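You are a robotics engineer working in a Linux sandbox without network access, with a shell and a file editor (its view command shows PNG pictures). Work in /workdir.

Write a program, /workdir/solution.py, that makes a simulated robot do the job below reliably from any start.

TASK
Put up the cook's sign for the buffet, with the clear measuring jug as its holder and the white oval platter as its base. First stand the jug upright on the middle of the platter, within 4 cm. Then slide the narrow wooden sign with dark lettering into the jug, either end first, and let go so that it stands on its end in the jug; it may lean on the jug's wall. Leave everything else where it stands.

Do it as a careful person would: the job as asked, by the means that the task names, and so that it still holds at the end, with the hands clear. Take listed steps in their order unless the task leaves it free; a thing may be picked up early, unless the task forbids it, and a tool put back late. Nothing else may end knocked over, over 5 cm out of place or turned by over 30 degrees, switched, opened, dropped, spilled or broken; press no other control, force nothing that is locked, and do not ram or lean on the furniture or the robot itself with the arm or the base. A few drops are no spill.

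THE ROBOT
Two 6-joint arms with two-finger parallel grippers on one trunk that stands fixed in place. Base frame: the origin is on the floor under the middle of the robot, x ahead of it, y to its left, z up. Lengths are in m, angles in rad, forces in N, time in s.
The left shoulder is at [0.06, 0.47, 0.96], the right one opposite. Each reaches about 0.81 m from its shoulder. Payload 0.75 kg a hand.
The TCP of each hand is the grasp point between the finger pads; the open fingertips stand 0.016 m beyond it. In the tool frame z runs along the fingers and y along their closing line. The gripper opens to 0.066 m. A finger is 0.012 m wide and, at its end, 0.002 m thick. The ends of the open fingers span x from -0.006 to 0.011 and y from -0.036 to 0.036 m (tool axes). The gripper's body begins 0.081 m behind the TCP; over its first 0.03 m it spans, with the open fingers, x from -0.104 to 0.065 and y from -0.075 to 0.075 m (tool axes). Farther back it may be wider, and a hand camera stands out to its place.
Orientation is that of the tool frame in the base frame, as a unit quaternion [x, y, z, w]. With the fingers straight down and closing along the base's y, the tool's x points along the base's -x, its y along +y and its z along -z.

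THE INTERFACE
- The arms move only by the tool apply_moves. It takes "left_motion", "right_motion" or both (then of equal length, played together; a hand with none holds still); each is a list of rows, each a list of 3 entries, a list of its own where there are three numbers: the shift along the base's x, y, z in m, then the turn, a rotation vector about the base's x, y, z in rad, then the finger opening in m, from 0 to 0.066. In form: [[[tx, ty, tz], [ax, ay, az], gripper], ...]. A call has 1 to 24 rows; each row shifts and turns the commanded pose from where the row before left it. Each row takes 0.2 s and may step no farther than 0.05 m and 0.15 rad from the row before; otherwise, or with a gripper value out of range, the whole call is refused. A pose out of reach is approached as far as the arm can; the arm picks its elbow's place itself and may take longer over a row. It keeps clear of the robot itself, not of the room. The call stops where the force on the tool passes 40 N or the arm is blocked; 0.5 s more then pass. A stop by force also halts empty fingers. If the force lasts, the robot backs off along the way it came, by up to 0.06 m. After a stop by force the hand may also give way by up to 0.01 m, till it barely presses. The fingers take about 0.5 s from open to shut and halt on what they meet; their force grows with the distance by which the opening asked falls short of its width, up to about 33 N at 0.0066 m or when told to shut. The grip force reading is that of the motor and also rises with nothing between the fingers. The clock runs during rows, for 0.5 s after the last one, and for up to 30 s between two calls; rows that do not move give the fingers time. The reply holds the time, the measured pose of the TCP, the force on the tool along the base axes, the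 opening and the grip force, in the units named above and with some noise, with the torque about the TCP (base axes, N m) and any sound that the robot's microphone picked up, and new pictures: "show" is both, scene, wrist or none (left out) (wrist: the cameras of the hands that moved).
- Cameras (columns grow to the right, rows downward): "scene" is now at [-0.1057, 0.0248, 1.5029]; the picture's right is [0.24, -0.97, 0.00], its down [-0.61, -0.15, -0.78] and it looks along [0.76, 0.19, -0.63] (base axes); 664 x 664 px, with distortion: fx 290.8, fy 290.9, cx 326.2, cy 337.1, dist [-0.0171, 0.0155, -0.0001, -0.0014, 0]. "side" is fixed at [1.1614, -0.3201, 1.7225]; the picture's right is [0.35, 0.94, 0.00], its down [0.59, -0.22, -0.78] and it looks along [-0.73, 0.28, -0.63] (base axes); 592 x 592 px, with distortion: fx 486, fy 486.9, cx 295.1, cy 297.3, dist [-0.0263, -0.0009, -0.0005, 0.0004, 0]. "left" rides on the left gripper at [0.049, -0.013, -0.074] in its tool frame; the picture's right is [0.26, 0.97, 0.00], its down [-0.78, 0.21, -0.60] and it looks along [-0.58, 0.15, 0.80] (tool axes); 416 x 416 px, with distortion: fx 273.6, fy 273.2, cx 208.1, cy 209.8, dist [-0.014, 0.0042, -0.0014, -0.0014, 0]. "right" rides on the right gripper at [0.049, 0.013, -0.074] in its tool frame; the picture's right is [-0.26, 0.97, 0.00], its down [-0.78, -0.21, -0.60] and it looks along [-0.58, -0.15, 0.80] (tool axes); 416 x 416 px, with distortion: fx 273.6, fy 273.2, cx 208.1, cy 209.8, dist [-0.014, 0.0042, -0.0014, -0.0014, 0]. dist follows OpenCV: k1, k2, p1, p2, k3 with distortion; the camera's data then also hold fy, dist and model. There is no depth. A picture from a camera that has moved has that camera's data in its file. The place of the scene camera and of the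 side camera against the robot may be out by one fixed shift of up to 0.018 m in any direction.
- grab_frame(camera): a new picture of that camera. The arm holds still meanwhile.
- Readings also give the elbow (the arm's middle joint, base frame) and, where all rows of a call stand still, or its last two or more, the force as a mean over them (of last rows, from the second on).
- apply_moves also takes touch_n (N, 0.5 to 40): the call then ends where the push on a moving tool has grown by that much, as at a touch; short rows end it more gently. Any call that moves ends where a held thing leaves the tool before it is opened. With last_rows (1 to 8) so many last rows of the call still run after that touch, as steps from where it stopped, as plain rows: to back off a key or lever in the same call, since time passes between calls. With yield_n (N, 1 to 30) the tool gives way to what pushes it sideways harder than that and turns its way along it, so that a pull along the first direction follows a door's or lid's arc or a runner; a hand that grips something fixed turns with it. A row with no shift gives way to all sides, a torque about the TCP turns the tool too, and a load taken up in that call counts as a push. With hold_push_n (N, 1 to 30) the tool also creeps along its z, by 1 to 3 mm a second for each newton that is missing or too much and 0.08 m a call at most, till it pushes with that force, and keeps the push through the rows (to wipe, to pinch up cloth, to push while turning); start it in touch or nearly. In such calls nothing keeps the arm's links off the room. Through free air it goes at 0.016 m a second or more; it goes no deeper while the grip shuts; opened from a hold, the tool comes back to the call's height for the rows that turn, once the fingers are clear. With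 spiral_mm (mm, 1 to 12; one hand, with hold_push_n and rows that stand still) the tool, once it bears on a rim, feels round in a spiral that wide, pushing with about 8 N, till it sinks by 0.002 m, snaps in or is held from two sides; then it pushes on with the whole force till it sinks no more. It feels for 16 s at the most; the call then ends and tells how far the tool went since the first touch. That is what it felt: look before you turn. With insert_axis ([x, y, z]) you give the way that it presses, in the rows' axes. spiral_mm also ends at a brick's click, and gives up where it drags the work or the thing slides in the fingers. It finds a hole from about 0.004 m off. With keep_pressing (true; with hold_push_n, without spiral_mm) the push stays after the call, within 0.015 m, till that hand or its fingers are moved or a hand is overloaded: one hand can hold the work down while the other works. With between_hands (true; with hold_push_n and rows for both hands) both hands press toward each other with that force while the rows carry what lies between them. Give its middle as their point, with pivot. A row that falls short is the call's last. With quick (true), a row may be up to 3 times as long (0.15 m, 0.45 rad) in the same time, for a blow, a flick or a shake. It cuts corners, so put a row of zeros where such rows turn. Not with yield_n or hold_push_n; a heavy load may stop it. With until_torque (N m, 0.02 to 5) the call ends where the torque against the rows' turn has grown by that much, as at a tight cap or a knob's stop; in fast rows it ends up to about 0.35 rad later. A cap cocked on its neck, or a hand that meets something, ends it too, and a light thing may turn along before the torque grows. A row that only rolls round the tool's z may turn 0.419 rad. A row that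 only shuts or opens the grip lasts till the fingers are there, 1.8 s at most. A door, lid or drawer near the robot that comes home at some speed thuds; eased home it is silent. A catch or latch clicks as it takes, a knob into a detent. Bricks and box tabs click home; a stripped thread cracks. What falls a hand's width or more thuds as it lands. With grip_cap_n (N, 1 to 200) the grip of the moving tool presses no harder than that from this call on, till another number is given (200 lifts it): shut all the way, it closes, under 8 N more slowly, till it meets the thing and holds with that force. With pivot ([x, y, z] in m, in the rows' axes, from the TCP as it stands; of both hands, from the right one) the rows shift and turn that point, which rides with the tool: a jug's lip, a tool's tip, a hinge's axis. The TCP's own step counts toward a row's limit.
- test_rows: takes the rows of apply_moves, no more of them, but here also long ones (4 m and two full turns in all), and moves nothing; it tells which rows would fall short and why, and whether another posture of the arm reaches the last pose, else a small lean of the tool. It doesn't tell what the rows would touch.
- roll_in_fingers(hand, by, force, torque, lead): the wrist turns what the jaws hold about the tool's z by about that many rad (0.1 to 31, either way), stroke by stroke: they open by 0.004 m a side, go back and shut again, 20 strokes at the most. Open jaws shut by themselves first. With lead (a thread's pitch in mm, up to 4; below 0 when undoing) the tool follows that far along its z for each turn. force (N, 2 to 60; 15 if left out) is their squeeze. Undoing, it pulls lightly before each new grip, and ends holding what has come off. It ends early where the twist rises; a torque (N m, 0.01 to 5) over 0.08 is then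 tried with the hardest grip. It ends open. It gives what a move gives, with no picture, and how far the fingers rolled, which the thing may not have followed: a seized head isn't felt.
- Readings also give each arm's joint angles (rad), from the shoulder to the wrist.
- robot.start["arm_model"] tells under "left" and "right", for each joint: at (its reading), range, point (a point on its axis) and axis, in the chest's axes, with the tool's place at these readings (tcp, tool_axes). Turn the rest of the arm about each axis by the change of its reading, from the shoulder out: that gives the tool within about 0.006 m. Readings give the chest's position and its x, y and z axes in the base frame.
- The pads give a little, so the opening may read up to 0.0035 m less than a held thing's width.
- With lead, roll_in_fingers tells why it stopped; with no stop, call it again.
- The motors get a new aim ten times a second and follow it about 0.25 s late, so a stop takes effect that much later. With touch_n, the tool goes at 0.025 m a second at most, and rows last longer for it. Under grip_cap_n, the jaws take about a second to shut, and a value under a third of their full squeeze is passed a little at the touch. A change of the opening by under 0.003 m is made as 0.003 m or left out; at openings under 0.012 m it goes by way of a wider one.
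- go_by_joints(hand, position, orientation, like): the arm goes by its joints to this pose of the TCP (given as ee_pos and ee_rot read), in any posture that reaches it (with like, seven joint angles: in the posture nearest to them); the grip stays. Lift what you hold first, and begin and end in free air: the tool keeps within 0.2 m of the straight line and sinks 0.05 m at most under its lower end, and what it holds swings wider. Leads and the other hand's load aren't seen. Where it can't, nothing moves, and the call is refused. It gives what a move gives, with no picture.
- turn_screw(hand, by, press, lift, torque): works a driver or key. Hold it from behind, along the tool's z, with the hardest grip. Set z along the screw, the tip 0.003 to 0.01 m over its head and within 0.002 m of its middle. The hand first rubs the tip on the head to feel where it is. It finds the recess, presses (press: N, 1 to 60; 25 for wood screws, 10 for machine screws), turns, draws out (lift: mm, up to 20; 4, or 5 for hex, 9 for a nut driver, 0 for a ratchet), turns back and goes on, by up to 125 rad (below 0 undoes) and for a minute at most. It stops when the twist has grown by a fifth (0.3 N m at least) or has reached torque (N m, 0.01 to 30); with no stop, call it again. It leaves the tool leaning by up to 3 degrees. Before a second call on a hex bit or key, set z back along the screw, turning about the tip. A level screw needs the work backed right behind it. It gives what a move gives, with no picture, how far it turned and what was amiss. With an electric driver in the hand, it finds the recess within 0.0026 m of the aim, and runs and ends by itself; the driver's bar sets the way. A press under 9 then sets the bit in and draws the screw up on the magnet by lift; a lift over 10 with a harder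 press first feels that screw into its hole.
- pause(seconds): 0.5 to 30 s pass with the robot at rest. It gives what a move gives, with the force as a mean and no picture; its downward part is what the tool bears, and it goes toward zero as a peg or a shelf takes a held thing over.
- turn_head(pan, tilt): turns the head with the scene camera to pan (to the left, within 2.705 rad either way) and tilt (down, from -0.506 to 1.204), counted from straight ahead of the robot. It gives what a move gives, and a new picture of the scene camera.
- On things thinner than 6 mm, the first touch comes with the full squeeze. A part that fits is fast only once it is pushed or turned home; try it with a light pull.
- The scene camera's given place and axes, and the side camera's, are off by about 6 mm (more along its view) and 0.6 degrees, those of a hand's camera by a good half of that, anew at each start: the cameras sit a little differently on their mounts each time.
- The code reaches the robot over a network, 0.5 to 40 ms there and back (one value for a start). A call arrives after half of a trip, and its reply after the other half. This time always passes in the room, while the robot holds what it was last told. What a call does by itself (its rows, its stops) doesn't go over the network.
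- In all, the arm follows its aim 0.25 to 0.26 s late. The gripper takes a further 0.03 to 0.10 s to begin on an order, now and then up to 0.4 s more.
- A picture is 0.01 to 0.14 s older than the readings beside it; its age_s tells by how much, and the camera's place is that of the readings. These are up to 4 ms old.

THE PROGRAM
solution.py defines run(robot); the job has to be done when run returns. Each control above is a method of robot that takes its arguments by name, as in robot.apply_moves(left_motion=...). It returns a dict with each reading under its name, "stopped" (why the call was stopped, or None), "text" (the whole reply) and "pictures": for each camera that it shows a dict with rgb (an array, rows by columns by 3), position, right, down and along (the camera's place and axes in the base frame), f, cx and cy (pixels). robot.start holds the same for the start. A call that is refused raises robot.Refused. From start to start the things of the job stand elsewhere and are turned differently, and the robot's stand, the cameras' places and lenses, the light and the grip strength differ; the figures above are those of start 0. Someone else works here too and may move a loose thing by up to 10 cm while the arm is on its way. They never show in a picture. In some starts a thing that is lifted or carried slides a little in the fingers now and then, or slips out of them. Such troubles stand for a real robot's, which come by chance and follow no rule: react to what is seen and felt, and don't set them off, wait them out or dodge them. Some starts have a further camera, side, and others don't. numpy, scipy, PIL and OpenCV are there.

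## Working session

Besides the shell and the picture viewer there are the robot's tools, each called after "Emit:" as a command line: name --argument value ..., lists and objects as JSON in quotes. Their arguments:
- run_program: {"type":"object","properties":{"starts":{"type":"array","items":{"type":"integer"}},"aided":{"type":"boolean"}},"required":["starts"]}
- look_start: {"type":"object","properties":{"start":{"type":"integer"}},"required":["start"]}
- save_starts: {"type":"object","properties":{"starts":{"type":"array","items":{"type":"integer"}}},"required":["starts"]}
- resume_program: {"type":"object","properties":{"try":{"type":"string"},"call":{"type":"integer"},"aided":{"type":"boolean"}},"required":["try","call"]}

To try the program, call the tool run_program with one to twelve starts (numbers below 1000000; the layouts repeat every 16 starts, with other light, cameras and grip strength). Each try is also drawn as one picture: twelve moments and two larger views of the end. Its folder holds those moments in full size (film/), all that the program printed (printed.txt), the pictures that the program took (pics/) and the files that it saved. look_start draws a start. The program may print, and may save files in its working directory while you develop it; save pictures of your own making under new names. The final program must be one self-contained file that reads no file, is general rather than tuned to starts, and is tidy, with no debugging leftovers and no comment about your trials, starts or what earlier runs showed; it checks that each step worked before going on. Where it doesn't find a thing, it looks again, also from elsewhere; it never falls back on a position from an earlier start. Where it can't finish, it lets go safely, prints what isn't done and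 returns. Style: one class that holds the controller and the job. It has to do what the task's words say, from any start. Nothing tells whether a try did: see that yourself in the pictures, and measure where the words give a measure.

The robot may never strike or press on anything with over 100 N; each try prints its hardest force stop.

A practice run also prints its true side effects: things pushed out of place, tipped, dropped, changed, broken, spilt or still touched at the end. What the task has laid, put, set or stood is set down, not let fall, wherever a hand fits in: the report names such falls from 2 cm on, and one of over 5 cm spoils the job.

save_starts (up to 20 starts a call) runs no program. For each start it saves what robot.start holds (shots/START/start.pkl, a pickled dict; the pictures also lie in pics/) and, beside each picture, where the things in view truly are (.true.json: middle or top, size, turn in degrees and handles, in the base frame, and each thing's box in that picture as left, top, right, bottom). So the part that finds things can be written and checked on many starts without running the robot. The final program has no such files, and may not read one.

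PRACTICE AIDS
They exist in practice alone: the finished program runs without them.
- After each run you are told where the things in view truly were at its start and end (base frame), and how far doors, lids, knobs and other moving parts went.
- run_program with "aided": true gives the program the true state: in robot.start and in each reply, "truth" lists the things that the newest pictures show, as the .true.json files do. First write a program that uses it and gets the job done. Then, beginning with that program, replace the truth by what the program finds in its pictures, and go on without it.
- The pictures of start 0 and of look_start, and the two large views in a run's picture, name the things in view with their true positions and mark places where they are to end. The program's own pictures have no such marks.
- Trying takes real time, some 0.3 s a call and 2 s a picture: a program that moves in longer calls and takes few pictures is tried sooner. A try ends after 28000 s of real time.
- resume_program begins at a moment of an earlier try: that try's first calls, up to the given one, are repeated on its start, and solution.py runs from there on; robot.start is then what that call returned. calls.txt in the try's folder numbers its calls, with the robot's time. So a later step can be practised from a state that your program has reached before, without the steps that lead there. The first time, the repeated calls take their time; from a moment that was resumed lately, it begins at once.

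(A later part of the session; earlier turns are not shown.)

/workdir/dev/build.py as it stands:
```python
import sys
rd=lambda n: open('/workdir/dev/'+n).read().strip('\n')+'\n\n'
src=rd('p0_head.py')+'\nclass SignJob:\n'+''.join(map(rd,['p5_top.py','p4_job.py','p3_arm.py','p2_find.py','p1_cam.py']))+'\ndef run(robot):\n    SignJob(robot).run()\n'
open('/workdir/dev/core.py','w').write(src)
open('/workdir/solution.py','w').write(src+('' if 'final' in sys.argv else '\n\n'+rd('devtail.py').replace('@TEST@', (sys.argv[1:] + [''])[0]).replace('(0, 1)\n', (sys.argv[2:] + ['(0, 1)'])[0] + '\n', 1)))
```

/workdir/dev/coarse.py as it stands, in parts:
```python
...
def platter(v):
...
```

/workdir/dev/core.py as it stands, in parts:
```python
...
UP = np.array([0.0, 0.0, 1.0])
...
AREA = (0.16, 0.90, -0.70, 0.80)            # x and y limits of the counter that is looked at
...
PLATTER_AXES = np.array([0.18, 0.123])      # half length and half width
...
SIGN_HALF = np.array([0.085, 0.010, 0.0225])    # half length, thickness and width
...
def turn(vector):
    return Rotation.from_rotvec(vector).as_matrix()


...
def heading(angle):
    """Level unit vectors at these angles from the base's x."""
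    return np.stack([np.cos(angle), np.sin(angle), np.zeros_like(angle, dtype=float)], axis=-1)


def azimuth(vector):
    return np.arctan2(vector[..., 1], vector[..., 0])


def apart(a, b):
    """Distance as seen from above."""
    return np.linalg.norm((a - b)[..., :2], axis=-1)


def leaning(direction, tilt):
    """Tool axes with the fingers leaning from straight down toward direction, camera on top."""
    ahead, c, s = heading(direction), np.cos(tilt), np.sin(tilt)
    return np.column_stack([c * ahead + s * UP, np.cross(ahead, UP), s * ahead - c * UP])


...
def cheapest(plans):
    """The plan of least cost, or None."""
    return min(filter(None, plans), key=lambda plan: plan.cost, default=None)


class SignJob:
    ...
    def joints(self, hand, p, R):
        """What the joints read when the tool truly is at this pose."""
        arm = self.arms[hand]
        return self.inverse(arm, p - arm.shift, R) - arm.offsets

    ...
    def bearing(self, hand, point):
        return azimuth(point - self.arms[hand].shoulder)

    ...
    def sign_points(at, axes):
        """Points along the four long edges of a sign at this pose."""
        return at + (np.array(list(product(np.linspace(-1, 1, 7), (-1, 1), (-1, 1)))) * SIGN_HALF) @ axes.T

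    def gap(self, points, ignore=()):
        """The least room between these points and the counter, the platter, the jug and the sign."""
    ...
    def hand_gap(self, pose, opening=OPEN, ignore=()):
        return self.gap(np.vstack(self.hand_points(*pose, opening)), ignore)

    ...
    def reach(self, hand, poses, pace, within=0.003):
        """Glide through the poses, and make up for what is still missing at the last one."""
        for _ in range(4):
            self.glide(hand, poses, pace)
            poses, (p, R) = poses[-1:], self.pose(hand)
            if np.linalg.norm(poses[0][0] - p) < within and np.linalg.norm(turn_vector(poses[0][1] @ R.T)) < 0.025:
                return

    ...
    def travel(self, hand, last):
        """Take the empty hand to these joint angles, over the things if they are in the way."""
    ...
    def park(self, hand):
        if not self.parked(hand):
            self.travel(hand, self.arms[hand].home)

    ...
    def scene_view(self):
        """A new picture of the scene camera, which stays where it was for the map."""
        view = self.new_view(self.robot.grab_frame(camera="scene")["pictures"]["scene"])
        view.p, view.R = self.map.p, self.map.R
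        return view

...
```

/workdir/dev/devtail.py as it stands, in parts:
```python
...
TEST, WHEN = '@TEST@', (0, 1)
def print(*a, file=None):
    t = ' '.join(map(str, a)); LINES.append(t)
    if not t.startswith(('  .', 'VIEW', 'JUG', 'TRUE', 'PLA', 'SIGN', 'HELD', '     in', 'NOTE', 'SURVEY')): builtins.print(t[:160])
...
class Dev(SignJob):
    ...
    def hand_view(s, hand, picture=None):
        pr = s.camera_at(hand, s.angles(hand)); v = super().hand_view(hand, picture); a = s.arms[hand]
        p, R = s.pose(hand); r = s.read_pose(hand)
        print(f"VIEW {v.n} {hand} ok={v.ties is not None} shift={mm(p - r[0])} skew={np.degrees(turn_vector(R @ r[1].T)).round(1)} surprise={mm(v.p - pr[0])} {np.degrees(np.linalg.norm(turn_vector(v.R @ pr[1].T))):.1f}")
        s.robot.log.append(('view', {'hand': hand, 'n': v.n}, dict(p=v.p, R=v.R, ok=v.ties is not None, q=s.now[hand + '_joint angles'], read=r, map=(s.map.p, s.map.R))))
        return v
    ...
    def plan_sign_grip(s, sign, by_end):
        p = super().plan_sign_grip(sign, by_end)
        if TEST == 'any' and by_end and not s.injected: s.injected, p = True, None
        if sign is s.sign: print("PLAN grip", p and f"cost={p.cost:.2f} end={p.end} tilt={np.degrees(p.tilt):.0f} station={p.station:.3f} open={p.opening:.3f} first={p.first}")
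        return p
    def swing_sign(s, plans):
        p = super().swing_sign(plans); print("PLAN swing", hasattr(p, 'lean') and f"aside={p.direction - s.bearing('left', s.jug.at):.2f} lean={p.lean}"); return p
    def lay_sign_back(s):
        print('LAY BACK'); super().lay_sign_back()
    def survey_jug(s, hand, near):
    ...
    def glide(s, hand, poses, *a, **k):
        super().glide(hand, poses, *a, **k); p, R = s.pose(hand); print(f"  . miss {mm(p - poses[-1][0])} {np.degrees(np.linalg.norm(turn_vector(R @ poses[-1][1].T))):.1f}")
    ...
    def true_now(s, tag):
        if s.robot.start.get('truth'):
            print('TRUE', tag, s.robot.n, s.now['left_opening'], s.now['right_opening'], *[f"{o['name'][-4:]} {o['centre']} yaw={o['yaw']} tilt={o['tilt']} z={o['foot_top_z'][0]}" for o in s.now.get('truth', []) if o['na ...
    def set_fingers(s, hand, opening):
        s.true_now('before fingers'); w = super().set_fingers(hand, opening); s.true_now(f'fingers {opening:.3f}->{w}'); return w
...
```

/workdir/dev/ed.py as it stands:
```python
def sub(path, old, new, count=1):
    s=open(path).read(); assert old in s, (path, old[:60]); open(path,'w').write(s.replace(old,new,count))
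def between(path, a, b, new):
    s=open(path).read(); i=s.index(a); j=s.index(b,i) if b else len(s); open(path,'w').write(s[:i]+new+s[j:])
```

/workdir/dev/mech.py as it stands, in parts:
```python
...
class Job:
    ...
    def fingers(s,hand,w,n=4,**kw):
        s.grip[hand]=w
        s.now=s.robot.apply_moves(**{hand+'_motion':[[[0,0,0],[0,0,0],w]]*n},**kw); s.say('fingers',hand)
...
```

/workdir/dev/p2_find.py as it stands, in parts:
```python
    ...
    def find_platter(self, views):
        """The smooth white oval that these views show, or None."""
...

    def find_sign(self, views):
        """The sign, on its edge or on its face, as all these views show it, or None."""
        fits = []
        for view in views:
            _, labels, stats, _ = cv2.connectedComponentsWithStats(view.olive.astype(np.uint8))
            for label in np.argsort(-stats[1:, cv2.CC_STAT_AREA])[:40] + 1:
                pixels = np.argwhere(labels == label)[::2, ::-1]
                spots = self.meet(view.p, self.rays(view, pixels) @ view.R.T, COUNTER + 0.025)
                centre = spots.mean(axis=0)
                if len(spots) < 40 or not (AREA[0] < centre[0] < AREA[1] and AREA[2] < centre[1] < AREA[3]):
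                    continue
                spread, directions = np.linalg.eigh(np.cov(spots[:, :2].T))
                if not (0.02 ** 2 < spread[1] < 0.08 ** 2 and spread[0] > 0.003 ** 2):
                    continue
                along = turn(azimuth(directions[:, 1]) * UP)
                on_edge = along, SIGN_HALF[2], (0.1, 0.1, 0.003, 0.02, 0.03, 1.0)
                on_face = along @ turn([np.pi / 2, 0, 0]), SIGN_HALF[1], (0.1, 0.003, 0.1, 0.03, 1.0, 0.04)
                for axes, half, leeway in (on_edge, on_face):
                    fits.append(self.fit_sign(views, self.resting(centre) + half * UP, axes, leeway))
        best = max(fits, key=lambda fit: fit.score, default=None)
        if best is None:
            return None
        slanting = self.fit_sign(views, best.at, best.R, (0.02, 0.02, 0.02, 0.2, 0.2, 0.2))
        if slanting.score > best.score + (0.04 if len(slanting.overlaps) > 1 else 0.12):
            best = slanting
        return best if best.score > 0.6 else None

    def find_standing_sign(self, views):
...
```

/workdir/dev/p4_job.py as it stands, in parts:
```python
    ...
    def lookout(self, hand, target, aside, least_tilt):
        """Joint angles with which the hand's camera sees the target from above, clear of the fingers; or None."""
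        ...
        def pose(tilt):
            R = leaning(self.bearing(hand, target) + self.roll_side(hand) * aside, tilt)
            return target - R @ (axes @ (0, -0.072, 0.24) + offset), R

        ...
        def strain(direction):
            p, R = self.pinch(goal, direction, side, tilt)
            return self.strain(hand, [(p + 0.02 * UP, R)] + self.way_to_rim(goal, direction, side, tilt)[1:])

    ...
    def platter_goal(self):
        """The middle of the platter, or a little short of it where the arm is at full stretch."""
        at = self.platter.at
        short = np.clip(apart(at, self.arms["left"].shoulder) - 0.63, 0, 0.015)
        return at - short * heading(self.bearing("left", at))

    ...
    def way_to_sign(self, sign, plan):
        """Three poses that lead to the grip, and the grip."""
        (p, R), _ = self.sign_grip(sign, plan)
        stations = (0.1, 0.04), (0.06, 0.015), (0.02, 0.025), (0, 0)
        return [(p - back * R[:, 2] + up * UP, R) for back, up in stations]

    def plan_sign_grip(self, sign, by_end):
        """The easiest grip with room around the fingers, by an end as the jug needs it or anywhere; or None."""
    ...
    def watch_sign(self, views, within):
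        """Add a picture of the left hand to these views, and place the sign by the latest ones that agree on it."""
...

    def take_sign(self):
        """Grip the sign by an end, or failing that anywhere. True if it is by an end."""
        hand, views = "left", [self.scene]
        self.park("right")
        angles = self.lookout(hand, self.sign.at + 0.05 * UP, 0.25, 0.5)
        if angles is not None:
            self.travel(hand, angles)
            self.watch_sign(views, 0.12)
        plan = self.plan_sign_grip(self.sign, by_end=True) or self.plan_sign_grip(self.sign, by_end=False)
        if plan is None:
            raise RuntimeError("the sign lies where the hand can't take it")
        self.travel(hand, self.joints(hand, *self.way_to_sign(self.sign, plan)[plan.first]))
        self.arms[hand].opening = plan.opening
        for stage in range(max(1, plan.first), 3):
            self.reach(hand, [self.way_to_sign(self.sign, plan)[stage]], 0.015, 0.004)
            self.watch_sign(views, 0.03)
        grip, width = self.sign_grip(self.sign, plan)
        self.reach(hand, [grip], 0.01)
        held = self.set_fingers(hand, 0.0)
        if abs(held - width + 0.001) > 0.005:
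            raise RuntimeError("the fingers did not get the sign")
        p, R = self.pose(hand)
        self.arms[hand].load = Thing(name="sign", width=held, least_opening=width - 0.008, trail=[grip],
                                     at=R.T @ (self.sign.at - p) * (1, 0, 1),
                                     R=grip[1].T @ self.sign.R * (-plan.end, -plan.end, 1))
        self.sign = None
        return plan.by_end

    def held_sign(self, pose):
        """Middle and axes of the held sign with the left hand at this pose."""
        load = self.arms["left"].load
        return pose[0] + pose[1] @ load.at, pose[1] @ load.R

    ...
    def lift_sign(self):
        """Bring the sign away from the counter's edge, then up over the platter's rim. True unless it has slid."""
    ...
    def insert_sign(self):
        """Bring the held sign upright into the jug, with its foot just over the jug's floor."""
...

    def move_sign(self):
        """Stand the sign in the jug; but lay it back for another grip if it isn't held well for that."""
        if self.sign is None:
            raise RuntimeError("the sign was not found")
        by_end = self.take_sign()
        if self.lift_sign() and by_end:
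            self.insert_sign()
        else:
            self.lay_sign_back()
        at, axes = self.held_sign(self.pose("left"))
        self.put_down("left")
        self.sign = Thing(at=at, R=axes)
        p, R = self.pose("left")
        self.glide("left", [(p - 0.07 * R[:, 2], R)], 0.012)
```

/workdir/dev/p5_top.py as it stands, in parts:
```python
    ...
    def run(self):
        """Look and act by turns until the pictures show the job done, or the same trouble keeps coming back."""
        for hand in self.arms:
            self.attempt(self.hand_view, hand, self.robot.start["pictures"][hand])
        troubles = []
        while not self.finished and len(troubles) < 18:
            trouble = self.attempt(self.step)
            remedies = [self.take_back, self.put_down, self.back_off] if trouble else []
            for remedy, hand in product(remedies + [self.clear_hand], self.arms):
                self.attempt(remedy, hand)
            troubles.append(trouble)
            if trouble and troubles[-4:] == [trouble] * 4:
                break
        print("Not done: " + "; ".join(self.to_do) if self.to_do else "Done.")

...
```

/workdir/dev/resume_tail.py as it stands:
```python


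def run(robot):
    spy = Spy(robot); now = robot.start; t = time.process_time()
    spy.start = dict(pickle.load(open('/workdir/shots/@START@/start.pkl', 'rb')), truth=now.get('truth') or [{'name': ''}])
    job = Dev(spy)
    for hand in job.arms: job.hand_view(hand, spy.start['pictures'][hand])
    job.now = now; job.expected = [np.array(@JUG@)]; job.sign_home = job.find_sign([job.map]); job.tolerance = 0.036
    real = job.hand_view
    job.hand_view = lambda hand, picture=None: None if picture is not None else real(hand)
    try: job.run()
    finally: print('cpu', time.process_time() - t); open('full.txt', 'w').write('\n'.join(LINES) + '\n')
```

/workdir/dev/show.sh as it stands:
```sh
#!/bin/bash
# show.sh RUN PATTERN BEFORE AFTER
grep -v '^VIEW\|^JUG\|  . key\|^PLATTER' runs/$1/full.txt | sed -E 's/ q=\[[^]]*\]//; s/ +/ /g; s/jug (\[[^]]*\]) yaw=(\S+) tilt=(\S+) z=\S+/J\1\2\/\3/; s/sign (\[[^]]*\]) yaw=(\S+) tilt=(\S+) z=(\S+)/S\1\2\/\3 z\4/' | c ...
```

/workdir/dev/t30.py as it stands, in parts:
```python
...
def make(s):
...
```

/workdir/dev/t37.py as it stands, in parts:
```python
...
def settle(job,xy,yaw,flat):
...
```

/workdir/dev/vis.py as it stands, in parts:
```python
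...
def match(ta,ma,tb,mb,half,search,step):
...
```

Emit:
resume_program --try "033_start31215" --call 97 --aided true

```text
start 31215: the program ran to its end; ended at 412 s after 176 calls; force stops 0; side effects: none; picture: runs/035_start31215/film.png
truly, at the start (base frame, m): measuring jug middle [0.382, -0.151, 0.982], turned 107.0 degrees; serving platter middle [0.555, 0.303, 0.924], turned -92.0 degrees; wooden sign middle [0.312, 0.176, 0.932], turned -70.0 degrees; dial middle [0.57, -0.51, 0.958], turned to 0.0 degrees (shut 0.0, open 355.0); kitchen timer middle [0.57, -0.51, 0.927], turned -105.0 degrees; sauce bowl middle [0.59, -0.3, 0.933], turned -90.0 degrees; sauce spoon middle [0.61, -0.4, 0.919], turned 3.0 degrees; green tomato slice middle [0.6, 0.659, 0.92], turned 98.0 degrees; pan unit drawer middle [0.506, 0.37, 0.786], slid to 0.0 (shut 0.0, open 0.495)
truly, at the end (base frame, m): measuring jug middle [0.562, 0.294, 0.989], turned 129.0 degrees; serving platter middle [0.558, 0.303, 0.924], turned -92.0 degrees; wooden sign middle [0.567, 0.285, 1.005], turned -31.0 degrees; dial middle [0.57, -0.51, 0.958], turned to 0.0 degrees (shut 0.0, open 355.0); kitchen timer middle [0.57, -0.51, 0.927], turned -105.0 degrees; sauce bowl middle [0.59, -0.3, 0.933], turned -90.0 degrees; sauce spoon middle [0.61, -0.4, 0.919], turned 3.0 degrees; green tomato slice middle [0.6, 0.659, 0.92], turned 98.0 degrees; pan unit drawer middle [0.506, 0.37, 0.786], slid to 0.0 (shut 0.0, open 0.495)
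truly, parts that move: dial turns from 0 (shut) to 355 (open) degrees: 0 at the start, 0 to 0 on the way, 0 at the end; pan unit drawer slides from 0 (shut) to 495 (open) mm: 0 at the start, 0 to 0 on the way, 0 at the end; ketchup bottle flip lid turns from 0 (shut) to 150 (open) degrees: -0 at the start, -0 to -0 on the way, -0 at the end; top linen unit drawer slides from 0 (shut) to 495 (open) mm: 0 at the start, 0 to 0 on the way, 0 at the end; tongs lock ring slides from 0 (shut) to 13 (open) mm: -0 at the start, -0 to -0 on the way, -0 at the end; second linen unit drawer slides from 0 (shut) to 495 (open) mm: 0 at the start, 0 to 0 on the way, 0 at the end; heat dial turns from 0 (shut) to 220 (open) degrees: 40 at the start, 40 to 40 on the way, 40 at the end
Trouble: the sign is not where it was seen
Trouble: the sign lies where the hand can't take it
Trouble: the sign is not where it was seen
Trouble: the sign lies where the hand can't take it
Trouble: the sign is not where it was seen
Trouble: the sign lies where the hand can't take it
Trouble: the sign lies where the hand can't take it
Trouble: the sign is not where it was seen
Trouble: the sign slipped out of the left hand
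Done.
cpu 88.49513475600001
```

```bash
cd /workdir && grep "^SIGN \[\|^PLAN\|^Trouble\|^TRUE fing\|^HELD\|LAY" runs/035_start31215/full.txt | sed -E 's/ +/ /g; s/jug (\[[^]]*\]) yaw=(\S+) tilt=(\S+) z=\S+/J/' | cut -c1-170 | awk 'NR<=16 || NR>=34' | head -62
```

```text
SIGN [0] at=[0.311 0.176 0.932] d=[-0.349 0.937 -0.001] up=[-0.001 -0.001 1. ] ov=[0.97] err=[-102.1 -83.6 -0.7] yaw=-77.0 tilt=47
SIGN [1] None None
SIGN [1] None None
SIGN [7] at=[0.779 0.841 0.904] d=[ 0.143 0.984 -0.109] up=[-0.109 0.861 -0.497] ov=[0.77] err=[366. 581. -29.2] yaw=-77.0 tilt=47
SIGN [1, 9] None None
SIGN [9] None None
Trouble: the sign is not where it was seen
TRUE fingers 0.066->0.0659 10 0.0659 0.0659 J sign [0.413, 0.26, 0.933] yaw=-77.0 tilt=47 z=0.91
SIGN [14] at=[0.768 0.759 0.91 ] d=[-0.036 0.999 0.03 ] up=[ 0.03 0.843 -0.537] ov=[0.74] err=[355.1 498.9 -22.7] yaw=-77.0 tilt=47
SIGN [21] at=[0.41 0.263 0.92 ] d=[-0.222 0.975 -0.003] up=[-0.003 1. -0.005] ov=[0.92] err=[ -3.4 3.4 -12.9] yaw=-77.0 tilt=47
SIGN [14, 23] None None
SIGN [23] at=[0.411 0.262 0.921] d=[-0.226 0.974 -0.005] up=[-0.005 1. -0.005] ov=[0.93] err=[ -2. 2.5 -11.6] yaw=-77.0 tilt=47
PLAN grip None
PLAN grip None
Trouble: the sign lies where the hand can't take it
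TRUE fingers 0.066->0.0659 24 0.0659 0.0659 J sign [0.413, 0.26, 0.933] yaw=-77.0 tilt=47 z=0.91
SIGN [54, 62] None None
SIGN [62] None None
Trouble: the sign is not where it was seen
TRUE fingers 0.066->0.0659 63 0.0659 0.0659 J sign [0.413, 0.26, 0.933] yaw=-77.0 tilt=47 z=0.91
SIGN [67] None None
SIGN [74] at=[0.41 0.263 0.92 ] d=[-0.222 0.975 -0.003] up=[-0.003 1. -0.005] ov=[0.92] err=[ -3.1 2.8 -12.9] yaw=-77.0 tilt=47
SIGN [67, 76] at=[0.768 0.758 0.911] d=[-0.051 0.998 0.04 ] up=[ 0.04 0.849 -0.527] ov=[0.73] err=[354.6 497.7 -21.8] yaw=-77.0 tilt=47
SIGN [76] at=[0.411 0.264 0.922] d=[-0.225 0.974 -0.004] up=[-0.004 1. -0.006] ov=[0.93] err=[ -2.2 4.2 -11.3] yaw=-77.0 tilt=47
PLAN grip None
PLAN grip None
Trouble: the sign lies where the hand can't take it
TRUE fingers 0.066->0.0659 77 0.0659 0.0659 J sign [0.413, 0.26, 0.933] yaw=-77.0 tilt=47 z=0.91
SIGN [81] None None
SIGN [81] None None
SIGN [87] None None
SIGN [89] at=[0.41 0.263 0.92 ] d=[-0.222 0.975 -0.003] up=[-0.003 1. -0.005] ov=[0.91] err=[ -3.2 2.6 -13. ] yaw=-77.0 tilt=47
SIGN [81, 91] None None
SIGN [91] at=[0.411 0.263 0.922] d=[-0.226 0.974 -0.006] up=[-0.006 1. -0.005] ov=[0.93] err=[ -2. 3. -11.2] yaw=-77.0 tilt=47
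PLAN grip None
PLAN grip None
Trouble: the sign lies where the hand can't take it
TRUE fingers 0.066->0.0659 92 0.0659 0.0659 J sign [0.413, 0.26, 0.933] yaw=-77.0 tilt=47 z=0.91
SIGN [96] None None
SIGN [96] None None
SIGN [102] at=[0.771 0.866 0.92 ] d=[ 0.285 0.955 -0.083] up=[-0.083 -0.555 0.828] ov=[0.66] err=[358.4 605.6 -12.6] yaw=-77.0 tilt=47
SIGN [96, 104] None None
SIGN [104] at=[0.757 0.687 0.932] d=[ 0.73 0.684 -0.001] up=[-0.001 -0.002 1. ] ov=[0.62] err=[343.9 426.7 -0.7] yaw=-77.0 tilt=47
Trouble: the sign is not where it was seen
TRUE fingers 0.066->0.0659 105 0.0659 0.0659 J sign [0.413, 0.26, 0.933] yaw=-77.0 tilt=47 z=0.91
SIGN [109] at=[0.768 0.754 0.911] d=[-0.051 0.998 0.041] up=[ 0.041 0.843 -0.536] ov=[0.75] err=[355.3 494.2 -22.3] yaw=-77.0 tilt=47
SIGN [116] at=[0.41 0.263 0.92 ] d=[-0.224 0.974 -0.004] up=[-0.004 1. -0.005] ov=[0.92] err=[ -3.1 2.7 -12.9] yaw=-77.0 tilt=47
SIGN [109, 118] at=[0.768 0.754 0.911] d=[-0.051 0.998 0.041] up=[ 0.041 0.843 -0.536] ov=[0.75] err=[355.3 494.2 -22.3] yaw=-77.0 tilt=47
SIGN [118] at=[0.41 0.266 0.921] d=[-0.229 0.973 -0.004] up=[-0.004 1. -0.005] ov=[0.92] err=[ -2.8 5.7 -11.7] yaw=-77.0 tilt=47
PLAN grip None
PLAN grip cost=1.05 end=1 tilt=0 station=0.076 open=0.059 first=0
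SIGN [118, 122] at=[0.411 0.262 0.924] d=[-0.224 0.975 -0.009] up=[-0.009 1. -0.004] ov=[0.93 0.93] err=[-1.6 1.5 -9.4] yaw=-77.0 tilt=47
SIGN [118, 122, 124] at=[0.411 0.262 0.925] d=[-0.225 0.974 -0.002] up=[-0.002 1. -0.001] ov=[0.94 0.93 0.94] err=[-1.8 2.2 -8.3] yaw=-77.0 tilt=47
TRUE fingers 0.000->0.044 127 0.044 0.0659 J sign [0.415, 0.26, 0.933] yaw=-78.0 tilt=51 z=0.91
Trouble: the sign slipped out of the left hand
TRUE fingers 0.045->0.0451 129 0.0451 0.0659 J sign [0.414, 0.266, 0.932] yaw=-78.0 tilt=0 z=0.91
TRUE fingers 0.066->0.0659 132 0.0659 0.0659 J sign [0.414, 0.266, 0.932] yaw=-78.0 tilt=0 z=0.91
SIGN [133] at=[0.412 0.267 0.933] d=[-0.19 0.982 0.002] up=[ 0.002 -0. 1. ] ov=[0.96] err=[-2.2 1.1 0.6] yaw=-78.0 tilt=0
SIGN [133] at=[0.412 0.267 0.933] d=[-0.19 0.982 0.002] up=[ 0.002 -0. 1. ] ov=[0.96] err=[-2.2 1.1 0.6] yaw=-78.0 tilt=0
SIGN [133, 140] at=[0.412 0.269 0.932] d=[-0.207 0.978 0.005] up=[ 0.005 -0. 1. ] ov=[0.95 0.96] err=[-1.6 2.9 0.1] yaw=-78.0 tilt=0
PLAN grip cost=0.54 end=1 tilt=35 station=0.069 open=0.038 first=0
SIGN [133, 140, 143] at=[0.412 0.268 0.933] d=[-0.213 0.977 0.01 ] up=[0.01 0.007 1. ] ov=[0.95 0.94 0.94] err=[-2.1 2.3 0.7] yaw=-78.0 tilt=0
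```

```bash
cd /workdir && python3 - <<'EOF'
import glob,re,numpy as np
T=[];F=[]
for f in glob.glob('runs/0[1-3]*/full.txt'):
    if int(f[5:8])<13: continue
    for l in open(f):
        m=re.match(r'SIGN \[(.*?)\] at=\[(.*?)\].*ov=\[(.*?)\] err=\[(.*?)\] yaw=\S+ tilt=(\S+)',l)
        if m:
            ov=min(map(float,m[3].split())); e=np.linalg.norm(list(map(float,m[4].split())))
            (T if e<40 else F).append((ov,f[5:-9],m[1],m[2],round(e),m[5]))
print(len(T),len(F)); o=np.array([t[0] for t in T]); print('true pct',np.percentile(o,[0,0.5,1,2,5,50]))
for t in sorted(T)[:12]: print(t)
print('false'); 
for t in sorted(F,reverse=True):
    if not t[1].startswith('035'): print(t)
EOF
sed -n 1,40p dev/t37.py | cut -c1-220
```

```text
636 43
true pct [0.78   0.84   0.8535 0.87   0.89   0.95  ]
(0.78, '015_start110', '159, 166, 169', '0.437 0.217 0.932', 4, '0')
(0.81, '019_start121', '134, 141, 144', '0.355 0.298 0.932', 3, '0')
(0.83, '016_start128', '80, 87, 90, 92', '0.426 0.23  0.932', 4, '0')
(0.84, '015_start106', '27', '0.489 0.136 0.92 ', 25, '0')
(0.84, '015_start106', '27', '0.489 0.136 0.92 ', 25, '0')
(0.84, '015_start110', '119, 126, 129, 132', '0.432 0.22  0.934', 3, '0')
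(0.85, '019_start121', '134, 141, 144, 146', '0.355 0.297 0.932', 2, '0')
(0.86, '023_start134', '29', '0.378 0.346 0.932', 3, '0')
(0.86, '023_start134', '29', '0.378 0.346 0.932', 3, '0')
(0.86, '023_start136', '62, 69, 73, 75', '0.391 0.213 0.932', 3, '0')
(0.86, '023_start136', '88, 95, 99, 101', '0.389 0.217 0.933', 3, '0')
(0.87, '014_start104', '58, 65, 69, 71', '0.387 0.211 0.932', 3, '0')
false
(0.86, '014_start96', '101', '0.877 0.417 0.92 ', 282, '90')
(0.83, '016_start117', '130', '0.79  0.445 0.92 ', 258, '90')
(0.83, '013_start99', '106', '0.917 0.578 0.908', 399, '90')
(0.81, '016_start126', '125', '0.792 0.221 0.92 ', 234, '90')
(0.79, '028_start20483', '110', '0.911 0.791 0.919', 569, '90')
(0.79, '024_start143', '188', '0.772 0.846 0.91 ', 601, '90')
(0.79, '013_start103', '105', '0.843 0.857 0.92 ', 599, '90')
(0.78, '024_start142', '106', '0.825 0.227 0.921', 251, '90')
(0.78, '019_start127', '182', '0.756 0.748 0.92 ', 500, '90')
(0.78, '014_start103', '91', '0.844 0.848 0.922', 582, '90')
(0.75, '023_start130', '103', '0.766 0.726 0.916', 566, '90')
(0.75, '015_start109', '123', '0.669 0.275 0.92 ', 193, '90')
(0.74, '024_start140', '127', '0.858 0.837 0.919', 498, '90')
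(0.74, '016_start122', '128', '0.85  0.745 0.919', 586, '90')
(0.73, '023_start138', '123', '0.864 0.748 0.918', 593, '90')
(0.73, '019_start116', '158', '0.807 0.78  0.921', 516, '90')
(0.73, '015_start110', '212', '0.806 0.697 0.919', 562, '90')
(0.72, '028_start20491', '120', '0.652 0.13  0.921', 165, '90')
(0.72, '024_start141', '103', '0.762 0.736 0.915', 584, '90')
(0.72, '023_start131', '180', '0.919 0.581 0.909', 390, '90')
(0.72, '015_start107', '124', '0.684 0.14  0.921', 190, '90')
(0.71, '023_start132', '106', '0.819 0.781 0.916', 516, '90')
(0.71, '015_start113', '110', '0.838 0.826 0.923', 552, '90')
(0.71, '014_start104', '94', '0.855 0.545 0.914', 373, '90')
(0.7, '024_start139', '152', '0.671 0.138 0.921', 177, '90')
(0.69, '016_start127', '176', '0.741 0.383 0.921', 228, '90')
(0.65, '023_start129', '101', '0.829 0.577 0.92 ', 350, '90')
(0.63, '013_start100', '106', '0.794 0.907 0.933', 612, '90')
(0.62, '014_start100', '148', '0.822 0.569 0.913', 361, '90')
(0.6, '015_start111', '172', '0.663 0.306 0.92 ', 112, '90')
# which resting poses of a dropped sign can be taken?
from t30 import *
from scipy.optimize import linprog
rng=np.random.default_rng(1); res={}; ims=[]
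def settle(job,xy,yaw,flat):
    half=SIGN_HALF[[0,2,1]] if flat else SIGN_HALF
    u=np.array(list(product(np.linspace(-1,1,15),np.linspace(-1,1,3))))*half[:2]
    pts=np.column_stack([u,0*u[:,0]])@turn(yaw*UP).T+np.append(xy,0)
    h=np.interp(job.platter_radius(pts),(0.6,0.97,1.0,1.001),(PLATTER_WELL,PLATTER_RIM,PLATTER_RIM,0))
    r=linprog([1,0,0],A_ub=-np.column_stack([np.ones(len(u)),u]),b_ub=-h,bounds=[(None,None)]*3)
    if not r.success or abs(r.x[2])>(0.45 if flat else 0.25) or abs(r.x[1])>0.4: return None
    R=turn(yaw*UP)@turn([np.arctan(r.x[2]),-np.arctan(r.x[1]),0]); at=np.append(xy,COUNTER+r.x[0])+half[2]*R[:,2]
    return Thing(at=at,R=R@turn([np.pi/2,0,0]) if flat else R)
for s in range(16):
    job=make(s); home=job.sign_home=job.sign
    job.jug=Thing(at=job.platter_goal(),yaw=job.jug.yaw+0.3); im=draw(job)
    cv2.circle(im,P(job.jug.at),int(JUG_RIM*420),(255,0,0)); cv2.line(im,P(job.jug.at),P(job.jug.at+0.1*heading(job.jug.yaw)),(255,0,0))
    n=0
    while n<14:
        t=rng.uniform(0,1); xy=(home.at*(1-t)+t*(job.jug.at-0.1*heading(job.bearing('left',job.jug.at))))[:2]+rng.normal(0,0.04,2)
        flat=rng.random()<0.7; sg=settle(job,xy,rng.uniform(0,np.pi),flat); job.sign=None
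        if sg is None or job.gap(job.sign_points(sg.at,sg.R),['counter','platter'])<0: continue
        n+=1; job.sign=sg; t0=time.time()
        plan=job.plan_sign_grip(job.sign,True); kind='end'
        if plan is None: plan=job.plan_sign_grip(job.sign,False); kind='any' if plan else 'none'
        if plan:
            grip,width=job.sign_grip(job.sign,plan); p,R=grip
            job.arms['left'].load=Thing(name='sign',trail=[grip],at=R.T@(sg.at-p)*(1,0,1),R=R.T@sg.R*(-plan.end,-plan.end,1)); job.sign=None
            cur=[grip]
            def glide(hand,poses,*a): cur[0]=poses[-1]
            job.glide=job.reach=glide; job.check_held_sign=job.check_jug_stayed=lambda:None; job.pose=lambda h:cur[0]
            job.lift_sign()
            try: job.insert_sign() if kind=='end' else job.lay_sign_back()
            except RuntimeError: kind+=' noway'
        res[kind]=res.get(kind,0)+1
        if kind!='end':
            print(s,kind,'flat' if flat else 'edge',sg.at.round(3),f'{time.time()-t0:.1f}s',plan and (round(np.degrees(plan.tilt)),round(plan.station,3),round(plan.cost,1)),flush=True)
            cv2.polylines(im,[cv2.convexHull(np.array([P(p) for p in job.sign_points(sg.at,sg.R)]))],True,{'any':(0,160,255),'none':(0,0,255)}.get(kind,(255,0,255)),1,cv2.LINE_AA)
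    cv2.putText(im,str(s),(3,14),0,0.5,(0,0,0),1); ims.append(im)
print(res); cv2.imwrite('/workdir/lay.png',np.vstack([np.hstack(ims[i:i+4]) for i in range(0,16,4)]))
```

```bash
cd /workdir/dev && python3 - <<'EOF'
from ed import sub, between
f='p2_find.py'
sub(f,'''                if len(spots) < 40 or not (AREA[0] < centre[0] < AREA[1] and AREA[2] < centre[1] < AREA[3]):
''','''                if len(spots) < 40 or not self.sign_may_lie(centre):
''')
sub(f,'''    def find_sign(self, views):
''','''    def sign_may_lie(self, spot):
        """Anywhere on the counter at first; once it has been seen, only around its way from there to the platter."""
        if self.sign_home:
            return apart(spot, (self.sign_home.at + self.platter.at) / 2) < apart(self.sign_home.at, self.platter.at) / 2 + 0.2
        return AREA[0] < spot[0] < AREA[1] and AREA[2] < spot[1] < AREA[3]

    def find_sign(self, views):
''')
sub(f,'''            return apart(spot, (self.sign_home.at + self.platter.at) / 2) < apart(self.sign_home.at, self.platter.at) / 2 + 0.2
''','''            first, last = self.sign_home.at, self.platter.at
            return apart(spot, (first + last) / 2) < apart(first, last) / 2 + 0.2
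''')
sub(f,'''        return best if best.score > 0.6 else None
''','''        return best if best.score > 0.68 else None
''')
f='p4_job.py'
between(f,'''    def take_sign(self):''','''        self.travel(hand, self.joints(hand, *self.way_to_sign(self.sign, plan)[plan.first]))''','''    def push_sign_free(self):
        """Push the sign lengthwise with the shut fingers, to where there is room to grip it."""
        hand, sign, plans = "left", self.sign, []
        for along in (sign.R[:, 0], -sign.R[:, 0]):
            level = heading(azimuth(along))
            pushed = Thing(at=sign.at + 0.06 * level, R=sign.R)
            if self.gap(self.sign_points(pushed.at, pushed.R), ["counter", "platter", "sign"]) < -0.005:
                continue
            toll = 10 * apart(pushed.at, self.sign_home.at) + 2 * (self.plan_sign_grip(pushed, by_end=False) is None)
            for aside, direction, tilt in product((0, -0.006, 0.006), np.arange(12) * np.pi / 6, (0.15, 0.45, 0.75)):
                R = leaning(direction, tilt)
                p = sign.at - SIGN_HALF[0] * along + aside * np.cross(UP, level) - 0.014 * R[:, 2]
                way = [(p + ahead * level + up * UP, R) for ahead, up in ((-0.03, 0.07), (-0.03, 0), (0.02, 0), (0.055, 0))]
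                room = min(self.hand_gap(pose, 0.0, ["counter"] + ["sign"] * (i > 1)) for i, pose in enumerate(way))
                cost = toll + self.strain(hand, way) + tilt + 100 * abs(aside) + 200 * max(0, 0.01 - room)
                if room > 0 and cost < np.inf:
                    plans.append(Thing(cost=cost, way=way))
        plan = cheapest(plans)
        if plan is None:
            raise RuntimeError("the sign lies where the hand can't take it")
        self.set_fingers(hand, 0.0)
        self.travel(hand, self.joints(hand, *plan.way[0]))
        self.hand_view(hand)
        self.reach(hand, plan.way[:2], 0.012)
        self.glide(hand, plan.way[2:], 0.008)
        p, R = plan.way[2]
        self.glide(hand, [(p, R), (p + 0.07 * UP, R)], 0.015)

    def take_sign(self, plan, views):
        """Grip the sign as planned, watching it on the way, and make sure that it is between the fingers."""
        hand = "left"
''')
sub(f,'''        self.sign = None
        return plan.by_end
''','''        self.sign = None
''')
between(f,'''    def move_sign(self):''','''        at, axes = self.held_sign(self.pose("left"))
        self.put_down''','''    def move_sign(self):
        """Stand the sign in the jug; but lay it back, or push it free, if it can't be held well for that."""
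        if self.sign is None:
            raise RuntimeError("the sign was not found")
        self.park("right")
        views, angles = [self.scene], self.lookout("left", self.sign.at + 0.05 * UP, 0.25, 0.5)
        if angles is not None:
            self.travel("left", angles)
            self.watch_sign(views, 0.12)
        plan = self.plan_sign_grip(self.sign, by_end=True) or self.plan_sign_grip(self.sign, by_end=False)
        if plan is None:
            self.push_sign_free()
            return
        self.take_sign(plan, views)
        if self.lift_sign() and plan.by_end:
            self.insert_sign()
        else:
            self.lay_sign_back()
''')
f='devtail.py'
sub(f,'''        if TEST == 'any' and by_end and not s.injected: s.injected, p = True, None
''','''        if TEST == 'any' and by_end and not s.injected: s.injected, p = True, None
        if TEST == 'push' and not s.injected and sign is s.sign: s.injected, p = not by_end, None
''')
sub(f,'''    def lay_sign_back(s):
''','''    def push_sign_free(s):
        print('PUSH'); s.true_now('before push'); super().push_sign_free(); s.scene_view(); s.true_now('after push')
    def lay_sign_back(s):
''')
sub('resume_tail.py',"job.sign_home = job.find_sign([job.map])","job.platter = job.find_platter([job.map]); job.sign_home = job.find_sign([job.map])")
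EOF
awk 'length>120 {print FILENAME": "FNR": "length}' p[0-9]*.py; python3 build.py && cat > t41.py <<'EOF'
# dropped signs without a grip: can they be pushed free?
from t30 import *
src=open('/workdir/dev/t37.py').read(); exec(src[src.index('from scipy'):src.index('for s in range(16)')])
rng=np.random.default_rng(int(sys.argv[1]))
for s in range(16):
    job=make(s); home=job.sign_home=job.sign; job.jug=Thing(at=job.platter_goal(),yaw=job.jug.yaw+0.3); n=0
    while n<10:
        if n%2:
            t=rng.uniform(0.4,1); xy=(home.at*(1-t)+t*(job.jug.at-0.1*heading(job.bearing('left',job.jug.at))))[:2]+rng.normal(0,0.03,2); sg=settle(job,xy,rng.uniform(0,np.pi),True)
        else:   # flat along the rim
            a=rng.uniform(0,2*np.pi); P_=turn(job.platter.yaw*UP); e=P_@(np.append(PLATTER_AXES,0)*heading(a)); nrm=heading(azimuth(P_@(heading(a)/np.append(PLATTER_AXES,1))))
            if nrm@heading(azimuth(home.at-job.platter.at))<0.6: continue
            R=turn((azimuth(nrm)+np.pi/2)*UP); at=job.platter.at+e+rng.uniform(0.008,0.025)*nrm+rng.uniform(-.03,.03)*R[:,0]; at[2]=0.92
            sg=Thing(at=at,R=R@turn([np.pi/2,0,0]))
        job.sign=None
        if sg is None or job.gap(job.sign_points(sg.at,sg.R),['counter','platter'])<0: continue
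        n+=1; job.sign=sg
        if job.plan_sign_grip(sg,True) or job.plan_sign_grip(sg,False): res['grip']=res.get('grip',0)+1; continue
        got=[]; job.set_fingers=job.travel=job.hand_view=lambda *a:None; job.reach=job.glide=lambda h,p,*a:got.extend(p); t0=time.time()
        try:
            job.push_sign_free(); d=heading(azimuth(got[3][0]-got[1][0])); after=Thing(at=sg.at+0.06*d,R=sg.R)
            k='push, then '+('grip' if job.plan_sign_grip(after,False) else 'none')
        except RuntimeError: k='stuck'
        k=('on ' if n%2==0 else 'rim ')+k; res[k]=res.get(k,0)+1
print(res,time.time()-t0)
EOF
cd .. && timeout 560 python3 dev/t41.py 1
```

```text
p4_job.py: 375: 124
{'grip': 113, 'rim push, then grip': 41, 'on push, then none': 1, 'rim push, then none': 5} 1.0649852752685547
```

```bash
cd /workdir/dev && python3 - <<'EOF'
from ed import sub
sub('p4_job.py','''                way = [(p + ahead * level + up * UP, R) for ahead, up in ((-0.03, 0.07), (-0.03, 0), (0.02, 0), (0.055, 0))]
''','''                way = [(p - 0.03 * level + 0.07 * UP, R)] + [(p + ahead * level, R) for ahead in (-0.03, 0.02, 0.055)]
''')
EOF
awk 'length>120 {print FILENAME": "FNR": "length}' p[0-9]*.py; python3 build.py && sed 's/@START@/31215/; s/@JUG@/[0.568, 0.285, 0.916]/' resume_tail.py >> ../solution.py
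```

```text
(no output)
```

Emit:
resume_program --try "033_start31215" --call 97 --aided true

```text
start 31215: the program ran to its end; ended at 538 s after 244 calls; force stops 0; side effects: none; picture: runs/036_start31215/film.png
truly, at the start (base frame, m): measuring jug middle [0.382, -0.151, 0.982], turned 107.0 degrees; serving platter middle [0.555, 0.303, 0.924], turned -92.0 degrees; wooden sign middle [0.312, 0.176, 0.932], turned -70.0 degrees; dial middle [0.57, -0.51, 0.958], turned to 0.0 degrees (shut 0.0, open 355.0); kitchen timer middle [0.57, -0.51, 0.927], turned -105.0 degrees; sauce bowl middle [0.59, -0.3, 0.933], turned -90.0 degrees; sauce spoon middle [0.61, -0.4, 0.919], turned 3.0 degrees; green tomato slice middle [0.6, 0.659, 0.92], turned 98.0 degrees; pan unit drawer middle [0.506, 0.37, 0.786], slid to 0.0 (shut 0.0, open 0.495)
truly, at the end (base frame, m): measuring jug middle [0.557, 0.295, 0.989], turned 136.0 degrees; serving platter middle [0.555, 0.303, 0.924], turned -92.0 degrees; wooden sign middle [0.567, 0.283, 1.005], turned -20.0 degrees; dial middle [0.57, -0.51, 0.958], turned to 0.0 degrees (shut 0.0, open 355.0); kitchen timer middle [0.57, -0.51, 0.927], turned -105.0 degrees; sauce bowl middle [0.59, -0.3, 0.933], turned -90.0 degrees; sauce spoon middle [0.61, -0.4, 0.919], turned 3.0 degrees; green tomato slice middle [0.6, 0.659, 0.92], turned 98.0 degrees; pan unit drawer middle [0.506, 0.37, 0.786], slid to 0.0 (shut 0.0, open 0.495)
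truly, parts that move: dial turns from 0 (shut) to 355 (open) degrees: 0 at the start, 0 to 0 on the way, 0 at the end; pan unit drawer slides from 0 (shut) to 495 (open) mm: 0 at the start, 0 to 0 on the way, 0 at the end; heat dial turns from 0 (shut) to 220 (open) degrees: 40 at the start, 40 to 40 on the way, 40 at the end; tongs lock ring slides from 0 (shut) to 13 (open) mm: -0 at the start, -0 to -0 on the way, -0 at the end; top linen unit drawer slides from 0 (shut) to 495 (open) mm: 0 at the start, 0 to 0 on the way, 0 at the end
PUSH
Trouble: the sign slipped out of the left hand
LAY BACK
LAY BACK
Trouble: the sign slipped out of the left hand
LAY BACK
Trouble: the sign slipped out of the left hand
LAY BACK
LAY BACK
Done.
cpu 115.230863258
```

```bash
cd /workdir && d=$(ls -d runs/036*); grep "^SIGN \[\|^PLAN grip\|^Trouble\|^TRUE [ba].* push\|^TRUE fingers 0.000\|LAY\|PUSH" $d/full.txt | sed -E 's/ +/ /g; s/jug (\[[^]]*\]) yaw=(\S+) tilt=(\S+) z=\S+/J/; s/ d=\[[^]]*\]//' | cut -c1-150 | head -30; dev/show.sh ${d#runs/} PUSH 0 22 | grep "^ \. [0-9]" | cut -c1-110
```

```text
SIGN [0] at=[0.311 0.176 0.932] up=[-0.001 -0.001 1. ] ov=[0.97] err=[-102.1 -83.6 -0.7] yaw=-77.0 tilt=47
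SIGN [1] None None
SIGN [1] None None
SIGN [7] None None
SIGN [9] at=[0.41 0.263 0.92 ] up=[-0.004 1. -0.005] ov=[0.91] err=[ -3.2 2.5 -13. ] yaw=-77.0 tilt=47
SIGN [1, 11] None None
SIGN [11] at=[0.411 0.264 0.922] up=[-0.006 1. -0.005] ov=[0.93] err=[ -2.1 3.8 -11.3] yaw=-77.0 tilt=47
PLAN grip None
PLAN grip None
PUSH
TRUE before push 11 0.0659 0.0659 J sign [0.413, 0.26, 0.933] yaw=-77.0 tilt=47 z=0.91
TRUE fingers 0.000->0.0 12 0.0 0.0659 J sign [0.413, 0.26, 0.933] yaw=-77.0 tilt=47 z=0.91
TRUE after push 18 0.0 0.0659 J sign [0.426, 0.193, 0.932] yaw=-79.0 tilt=48 z=0.91
SIGN [22] None None
SIGN [22] None None
SIGN [28] None None
SIGN [30] at=[0.424 0.195 0.92 ] up=[-0.002 1. -0.004] ov=[0.95] err=[ -1.9 1.7 -12.3] yaw=-79.0 tilt=48
SIGN [22, 32] None None
SIGN [32] at=[0.424 0.196 0.921] up=[-0.004 1. 0.002] ov=[0.94] err=[ -2.2 3.4 -10.6] yaw=-79.0 tilt=48
PLAN grip None
PLAN grip cost=1.06 end=1 tilt=0 station=-0.051 open=0.066 first=0
SIGN [32, 36] at=[0.424 0.195 0.924] up=[-0.016 1. 0.002] ov=[0.93 0.93] err=[-1.5 2.1 -8.5] yaw=-79.0 tilt=48
SIGN [32, 36, 38] at=[0.424 0.193 0.923] up=[-0.021 1. 0.002] ov=[0.93 0.94 0.92] err=[-1.5 -0.4 -9. ] yaw=-79.0 tilt=48
TRUE fingers 0.000->0.0437 42 0.0437 0.0659 J sign [0.427, 0.195, 0.933] yaw=-78.0 tilt=48 z=0.91
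Trouble: the sign slipped out of the left hand
SIGN [49] at=[0.423 0.199 0.932] up=[-0.001 -0. 1. ] ov=[0.95] err=[-2.5 3.2 0.4] yaw=-76.0 tilt=0
SIGN [49] at=[0.423 0.199 0.932] up=[-0.001 -0. 1. ] ov=[0.95] err=[-2.5 3.2 0.4] yaw=-76.0 tilt=0
SIGN [49, 56] at=[0.424 0.199 0.932] up=[-0.007 0.006 1. ] ov=[0.94 0.96] err=[-2.4 3.3 0.3] yaw=-76.0 tilt=0
PLAN grip None
PLAN grip cost=0.60 end=1 tilt=0 station=-0.025 open=0.038 first=0
 . 12 apply left t=159.8 p=[0.3647,0.2807,1.1285] F=[9.0,-4.8,6.8] o=0.0 
 . 13 go_by left t=160.9 p=[0.3856,0.3698,1.0057] F=[1.7,-0.4,4.7] o=0.0 
 . 15 apply left t=163.2 p=[0.3855,0.3716,0.9322] F=[0.7,-1.0,6.5] o=0.0 
 . 16 apply left t=166.1 p=[0.4048,0.289,0.9315] F=[-11.1,8.3,-1.3] o=0.0 
 . 17 apply left t=168.2 p=[0.3963,0.3224,1.0009] F=[0.3,0.5,-9.6] o=0.0 
 . 19 go_by left t=169.8 p=[0.369,0.4066,1.0858] F=[0.9,-1.5,-9.1] o=0.0 
 . 20 go_by left t=171.3 p=[0.2989,0.4695,1.1597] F=[1.3,-0.8,-7.8] o=0.0 
 . 21 apply left t=173.1 p=[0.2981,0.4694,1.1613] F=[0.4,-2.2,-7.9] o=0.0659 
 . 23 go_by left t=175.3 p=[0.4224,0.4078,1.1847] F=[-12.2,3.1,-11.1] o=0.0659 
 . 24 go_by left t=177.1 p=[0.5202,0.2982,1.1962] F=[-15.6,7.7,-12.4] o=0.0659 
 . 26 go_by left t=178.7 p=[0.5095,0.2787,1.1933] F=[-13.7,9.9,-13.1] o=0.0659 
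```

```bash
cd /workdir && d=$(ls -d runs/036*); grep "^PLAN grip c\|^Trouble\|^TRUE fingers 0.000\|^TRUE fingers 0.0[46]\|LAY\|PUSH\|in hand" $d/full.txt | sed -E 's/ +/ /g; s/jug (\[[^]]*\]) yaw=(\S+) tilt=(\S+) z=\S+//; s/ d=\[[^]]*\]//; s/TRUE fingers //; s/ 0.0659  sign//; s/nominal.*//' | grep -v "^0.066->0.06.. [0-9]* 0.06" | cut -c1-120 | tail -n +7
```

```text
PLAN grip cost=0.60 end=1 tilt=0 station=-0.025 open=0.038 first=0
0.000->0.0192 64 0.0192 [0.426, 0.196, 0.932] yaw=-76.0 tilt=0 z=0.91
 in hand [26.2 0. 0.9] -> [24.6 -1.5 2.6] angle [90. 89.4] 
LAY BACK
0.045->0.0451 71 0.0451 [0.312, 0.175, 0.932] yaw=-69.0 tilt=0 z=0.91
PLAN grip cost=0.35 end=1 tilt=35 station=0.069 open=0.066 first=0
0.000->0.0192 90 0.0192 [0.31, 0.174, 0.932] yaw=-68.0 tilt=0 z=0.91
 in hand [-56.1 0. 40. ] -> [-44.6 -0.1 53.9] angle [55. 54.3] 
LAY BACK
Trouble: the sign slipped out of the left hand
0.045->0.0455 96 0.0455 [0.308, 0.184, 0.932] yaw=-70.0 tilt=0 z=0.91
PLAN grip cost=0.35 end=1 tilt=35 station=0.069 open=0.066 first=0
0.000->0.0192 115 0.0192 [0.308, 0.184, 0.932] yaw=-70.0 tilt=0 z=0.91
 in hand [-56.4 -0. 41.2] -> [-45.2 -0.1 53.2] angle [55. 55.1] 
LAY BACK
0.045->0.0451 122 0.0451 [0.312, 0.172, 0.932] yaw=-70.0 tilt=0 z=0.91
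PLAN grip cost=0.35 end=1 tilt=35 station=0.069 open=0.066 first=0
0.000->0.0192 141 0.0192 [0.312, 0.171, 0.933] yaw=-69.0 tilt=0 z=0.91
Trouble: the sign slipped out of the left hand
0.045->0.0455 143 0.0455 [0.382, 0.213, 0.932] yaw=-69.0 tilt=0 z=0.91
PLAN grip cost=0.35 end=1 tilt=35 station=0.069 open=0.066 first=0
0.000->0.0192 161 0.0192 [0.381, 0.212, 0.933] yaw=-69.0 tilt=0 z=0.91
 in hand [-56.4 0. 41. ] -> [-42.9 -0.9 61.1] angle [55. 54.2] 
LAY BACK
0.045->0.0451 168 0.0451 [0.314, 0.177, 0.932] yaw=-70.0 tilt=0 z=0.91
PLAN grip cost=0.35 end=1 tilt=35 station=0.069 open=0.066 first=0
0.000->0.0192 189 0.0192 [0.315, 0.177, 0.934] yaw=-70.0 tilt=0 z=0.911
 in hand [-51.3 -0. 44.7] -> [-36.6 -1. 62.4] angle [55. 55.4] 
LAY BACK
0.045->0.0451 196 0.0451 [0.312, 0.173, 0.932] yaw=-70.0 tilt=0 z=0.91
PLAN grip cost=0.35 end=1 tilt=35 station=0.069 open=0.066 first=0
0.000->0.0192 215 0.0192 [0.311, 0.173, 0.933] yaw=-69.0 tilt=0 z=0.91
 in hand [-53.6 0. 41.4] -> [-50.7 -0.5 46.5] angle [55. 50.4] 
 in hand [-50.7 -0.5 46.5] -> [-50.5 -0.4 46.8] angle [50.4 50.3] 
 in hand [-50.5 -0.4 46.8] -> [-47.4 -1. 46.3] angle [50.3 48.9] 
0.045->0.0451 231 0.0451 [0.567, 0.283, 1.005] yaw=92.0 tilt=90 z=0.92
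```

```bash
cd /workdir/dev && python3 - <<'EOF'
from ed import sub
sub('p5_top.py','len(troubles) < 18','len(troubles) < 24')
EOF
mkdir -p old/v7 && cp p[0-9]*.py devtail.py old/v7/ && python3 build.py sign "(14, 44)" && grep -n "^TEST" ../solution.py
```

```text
1387:TEST, WHEN = 'sign', (14, 44)
```

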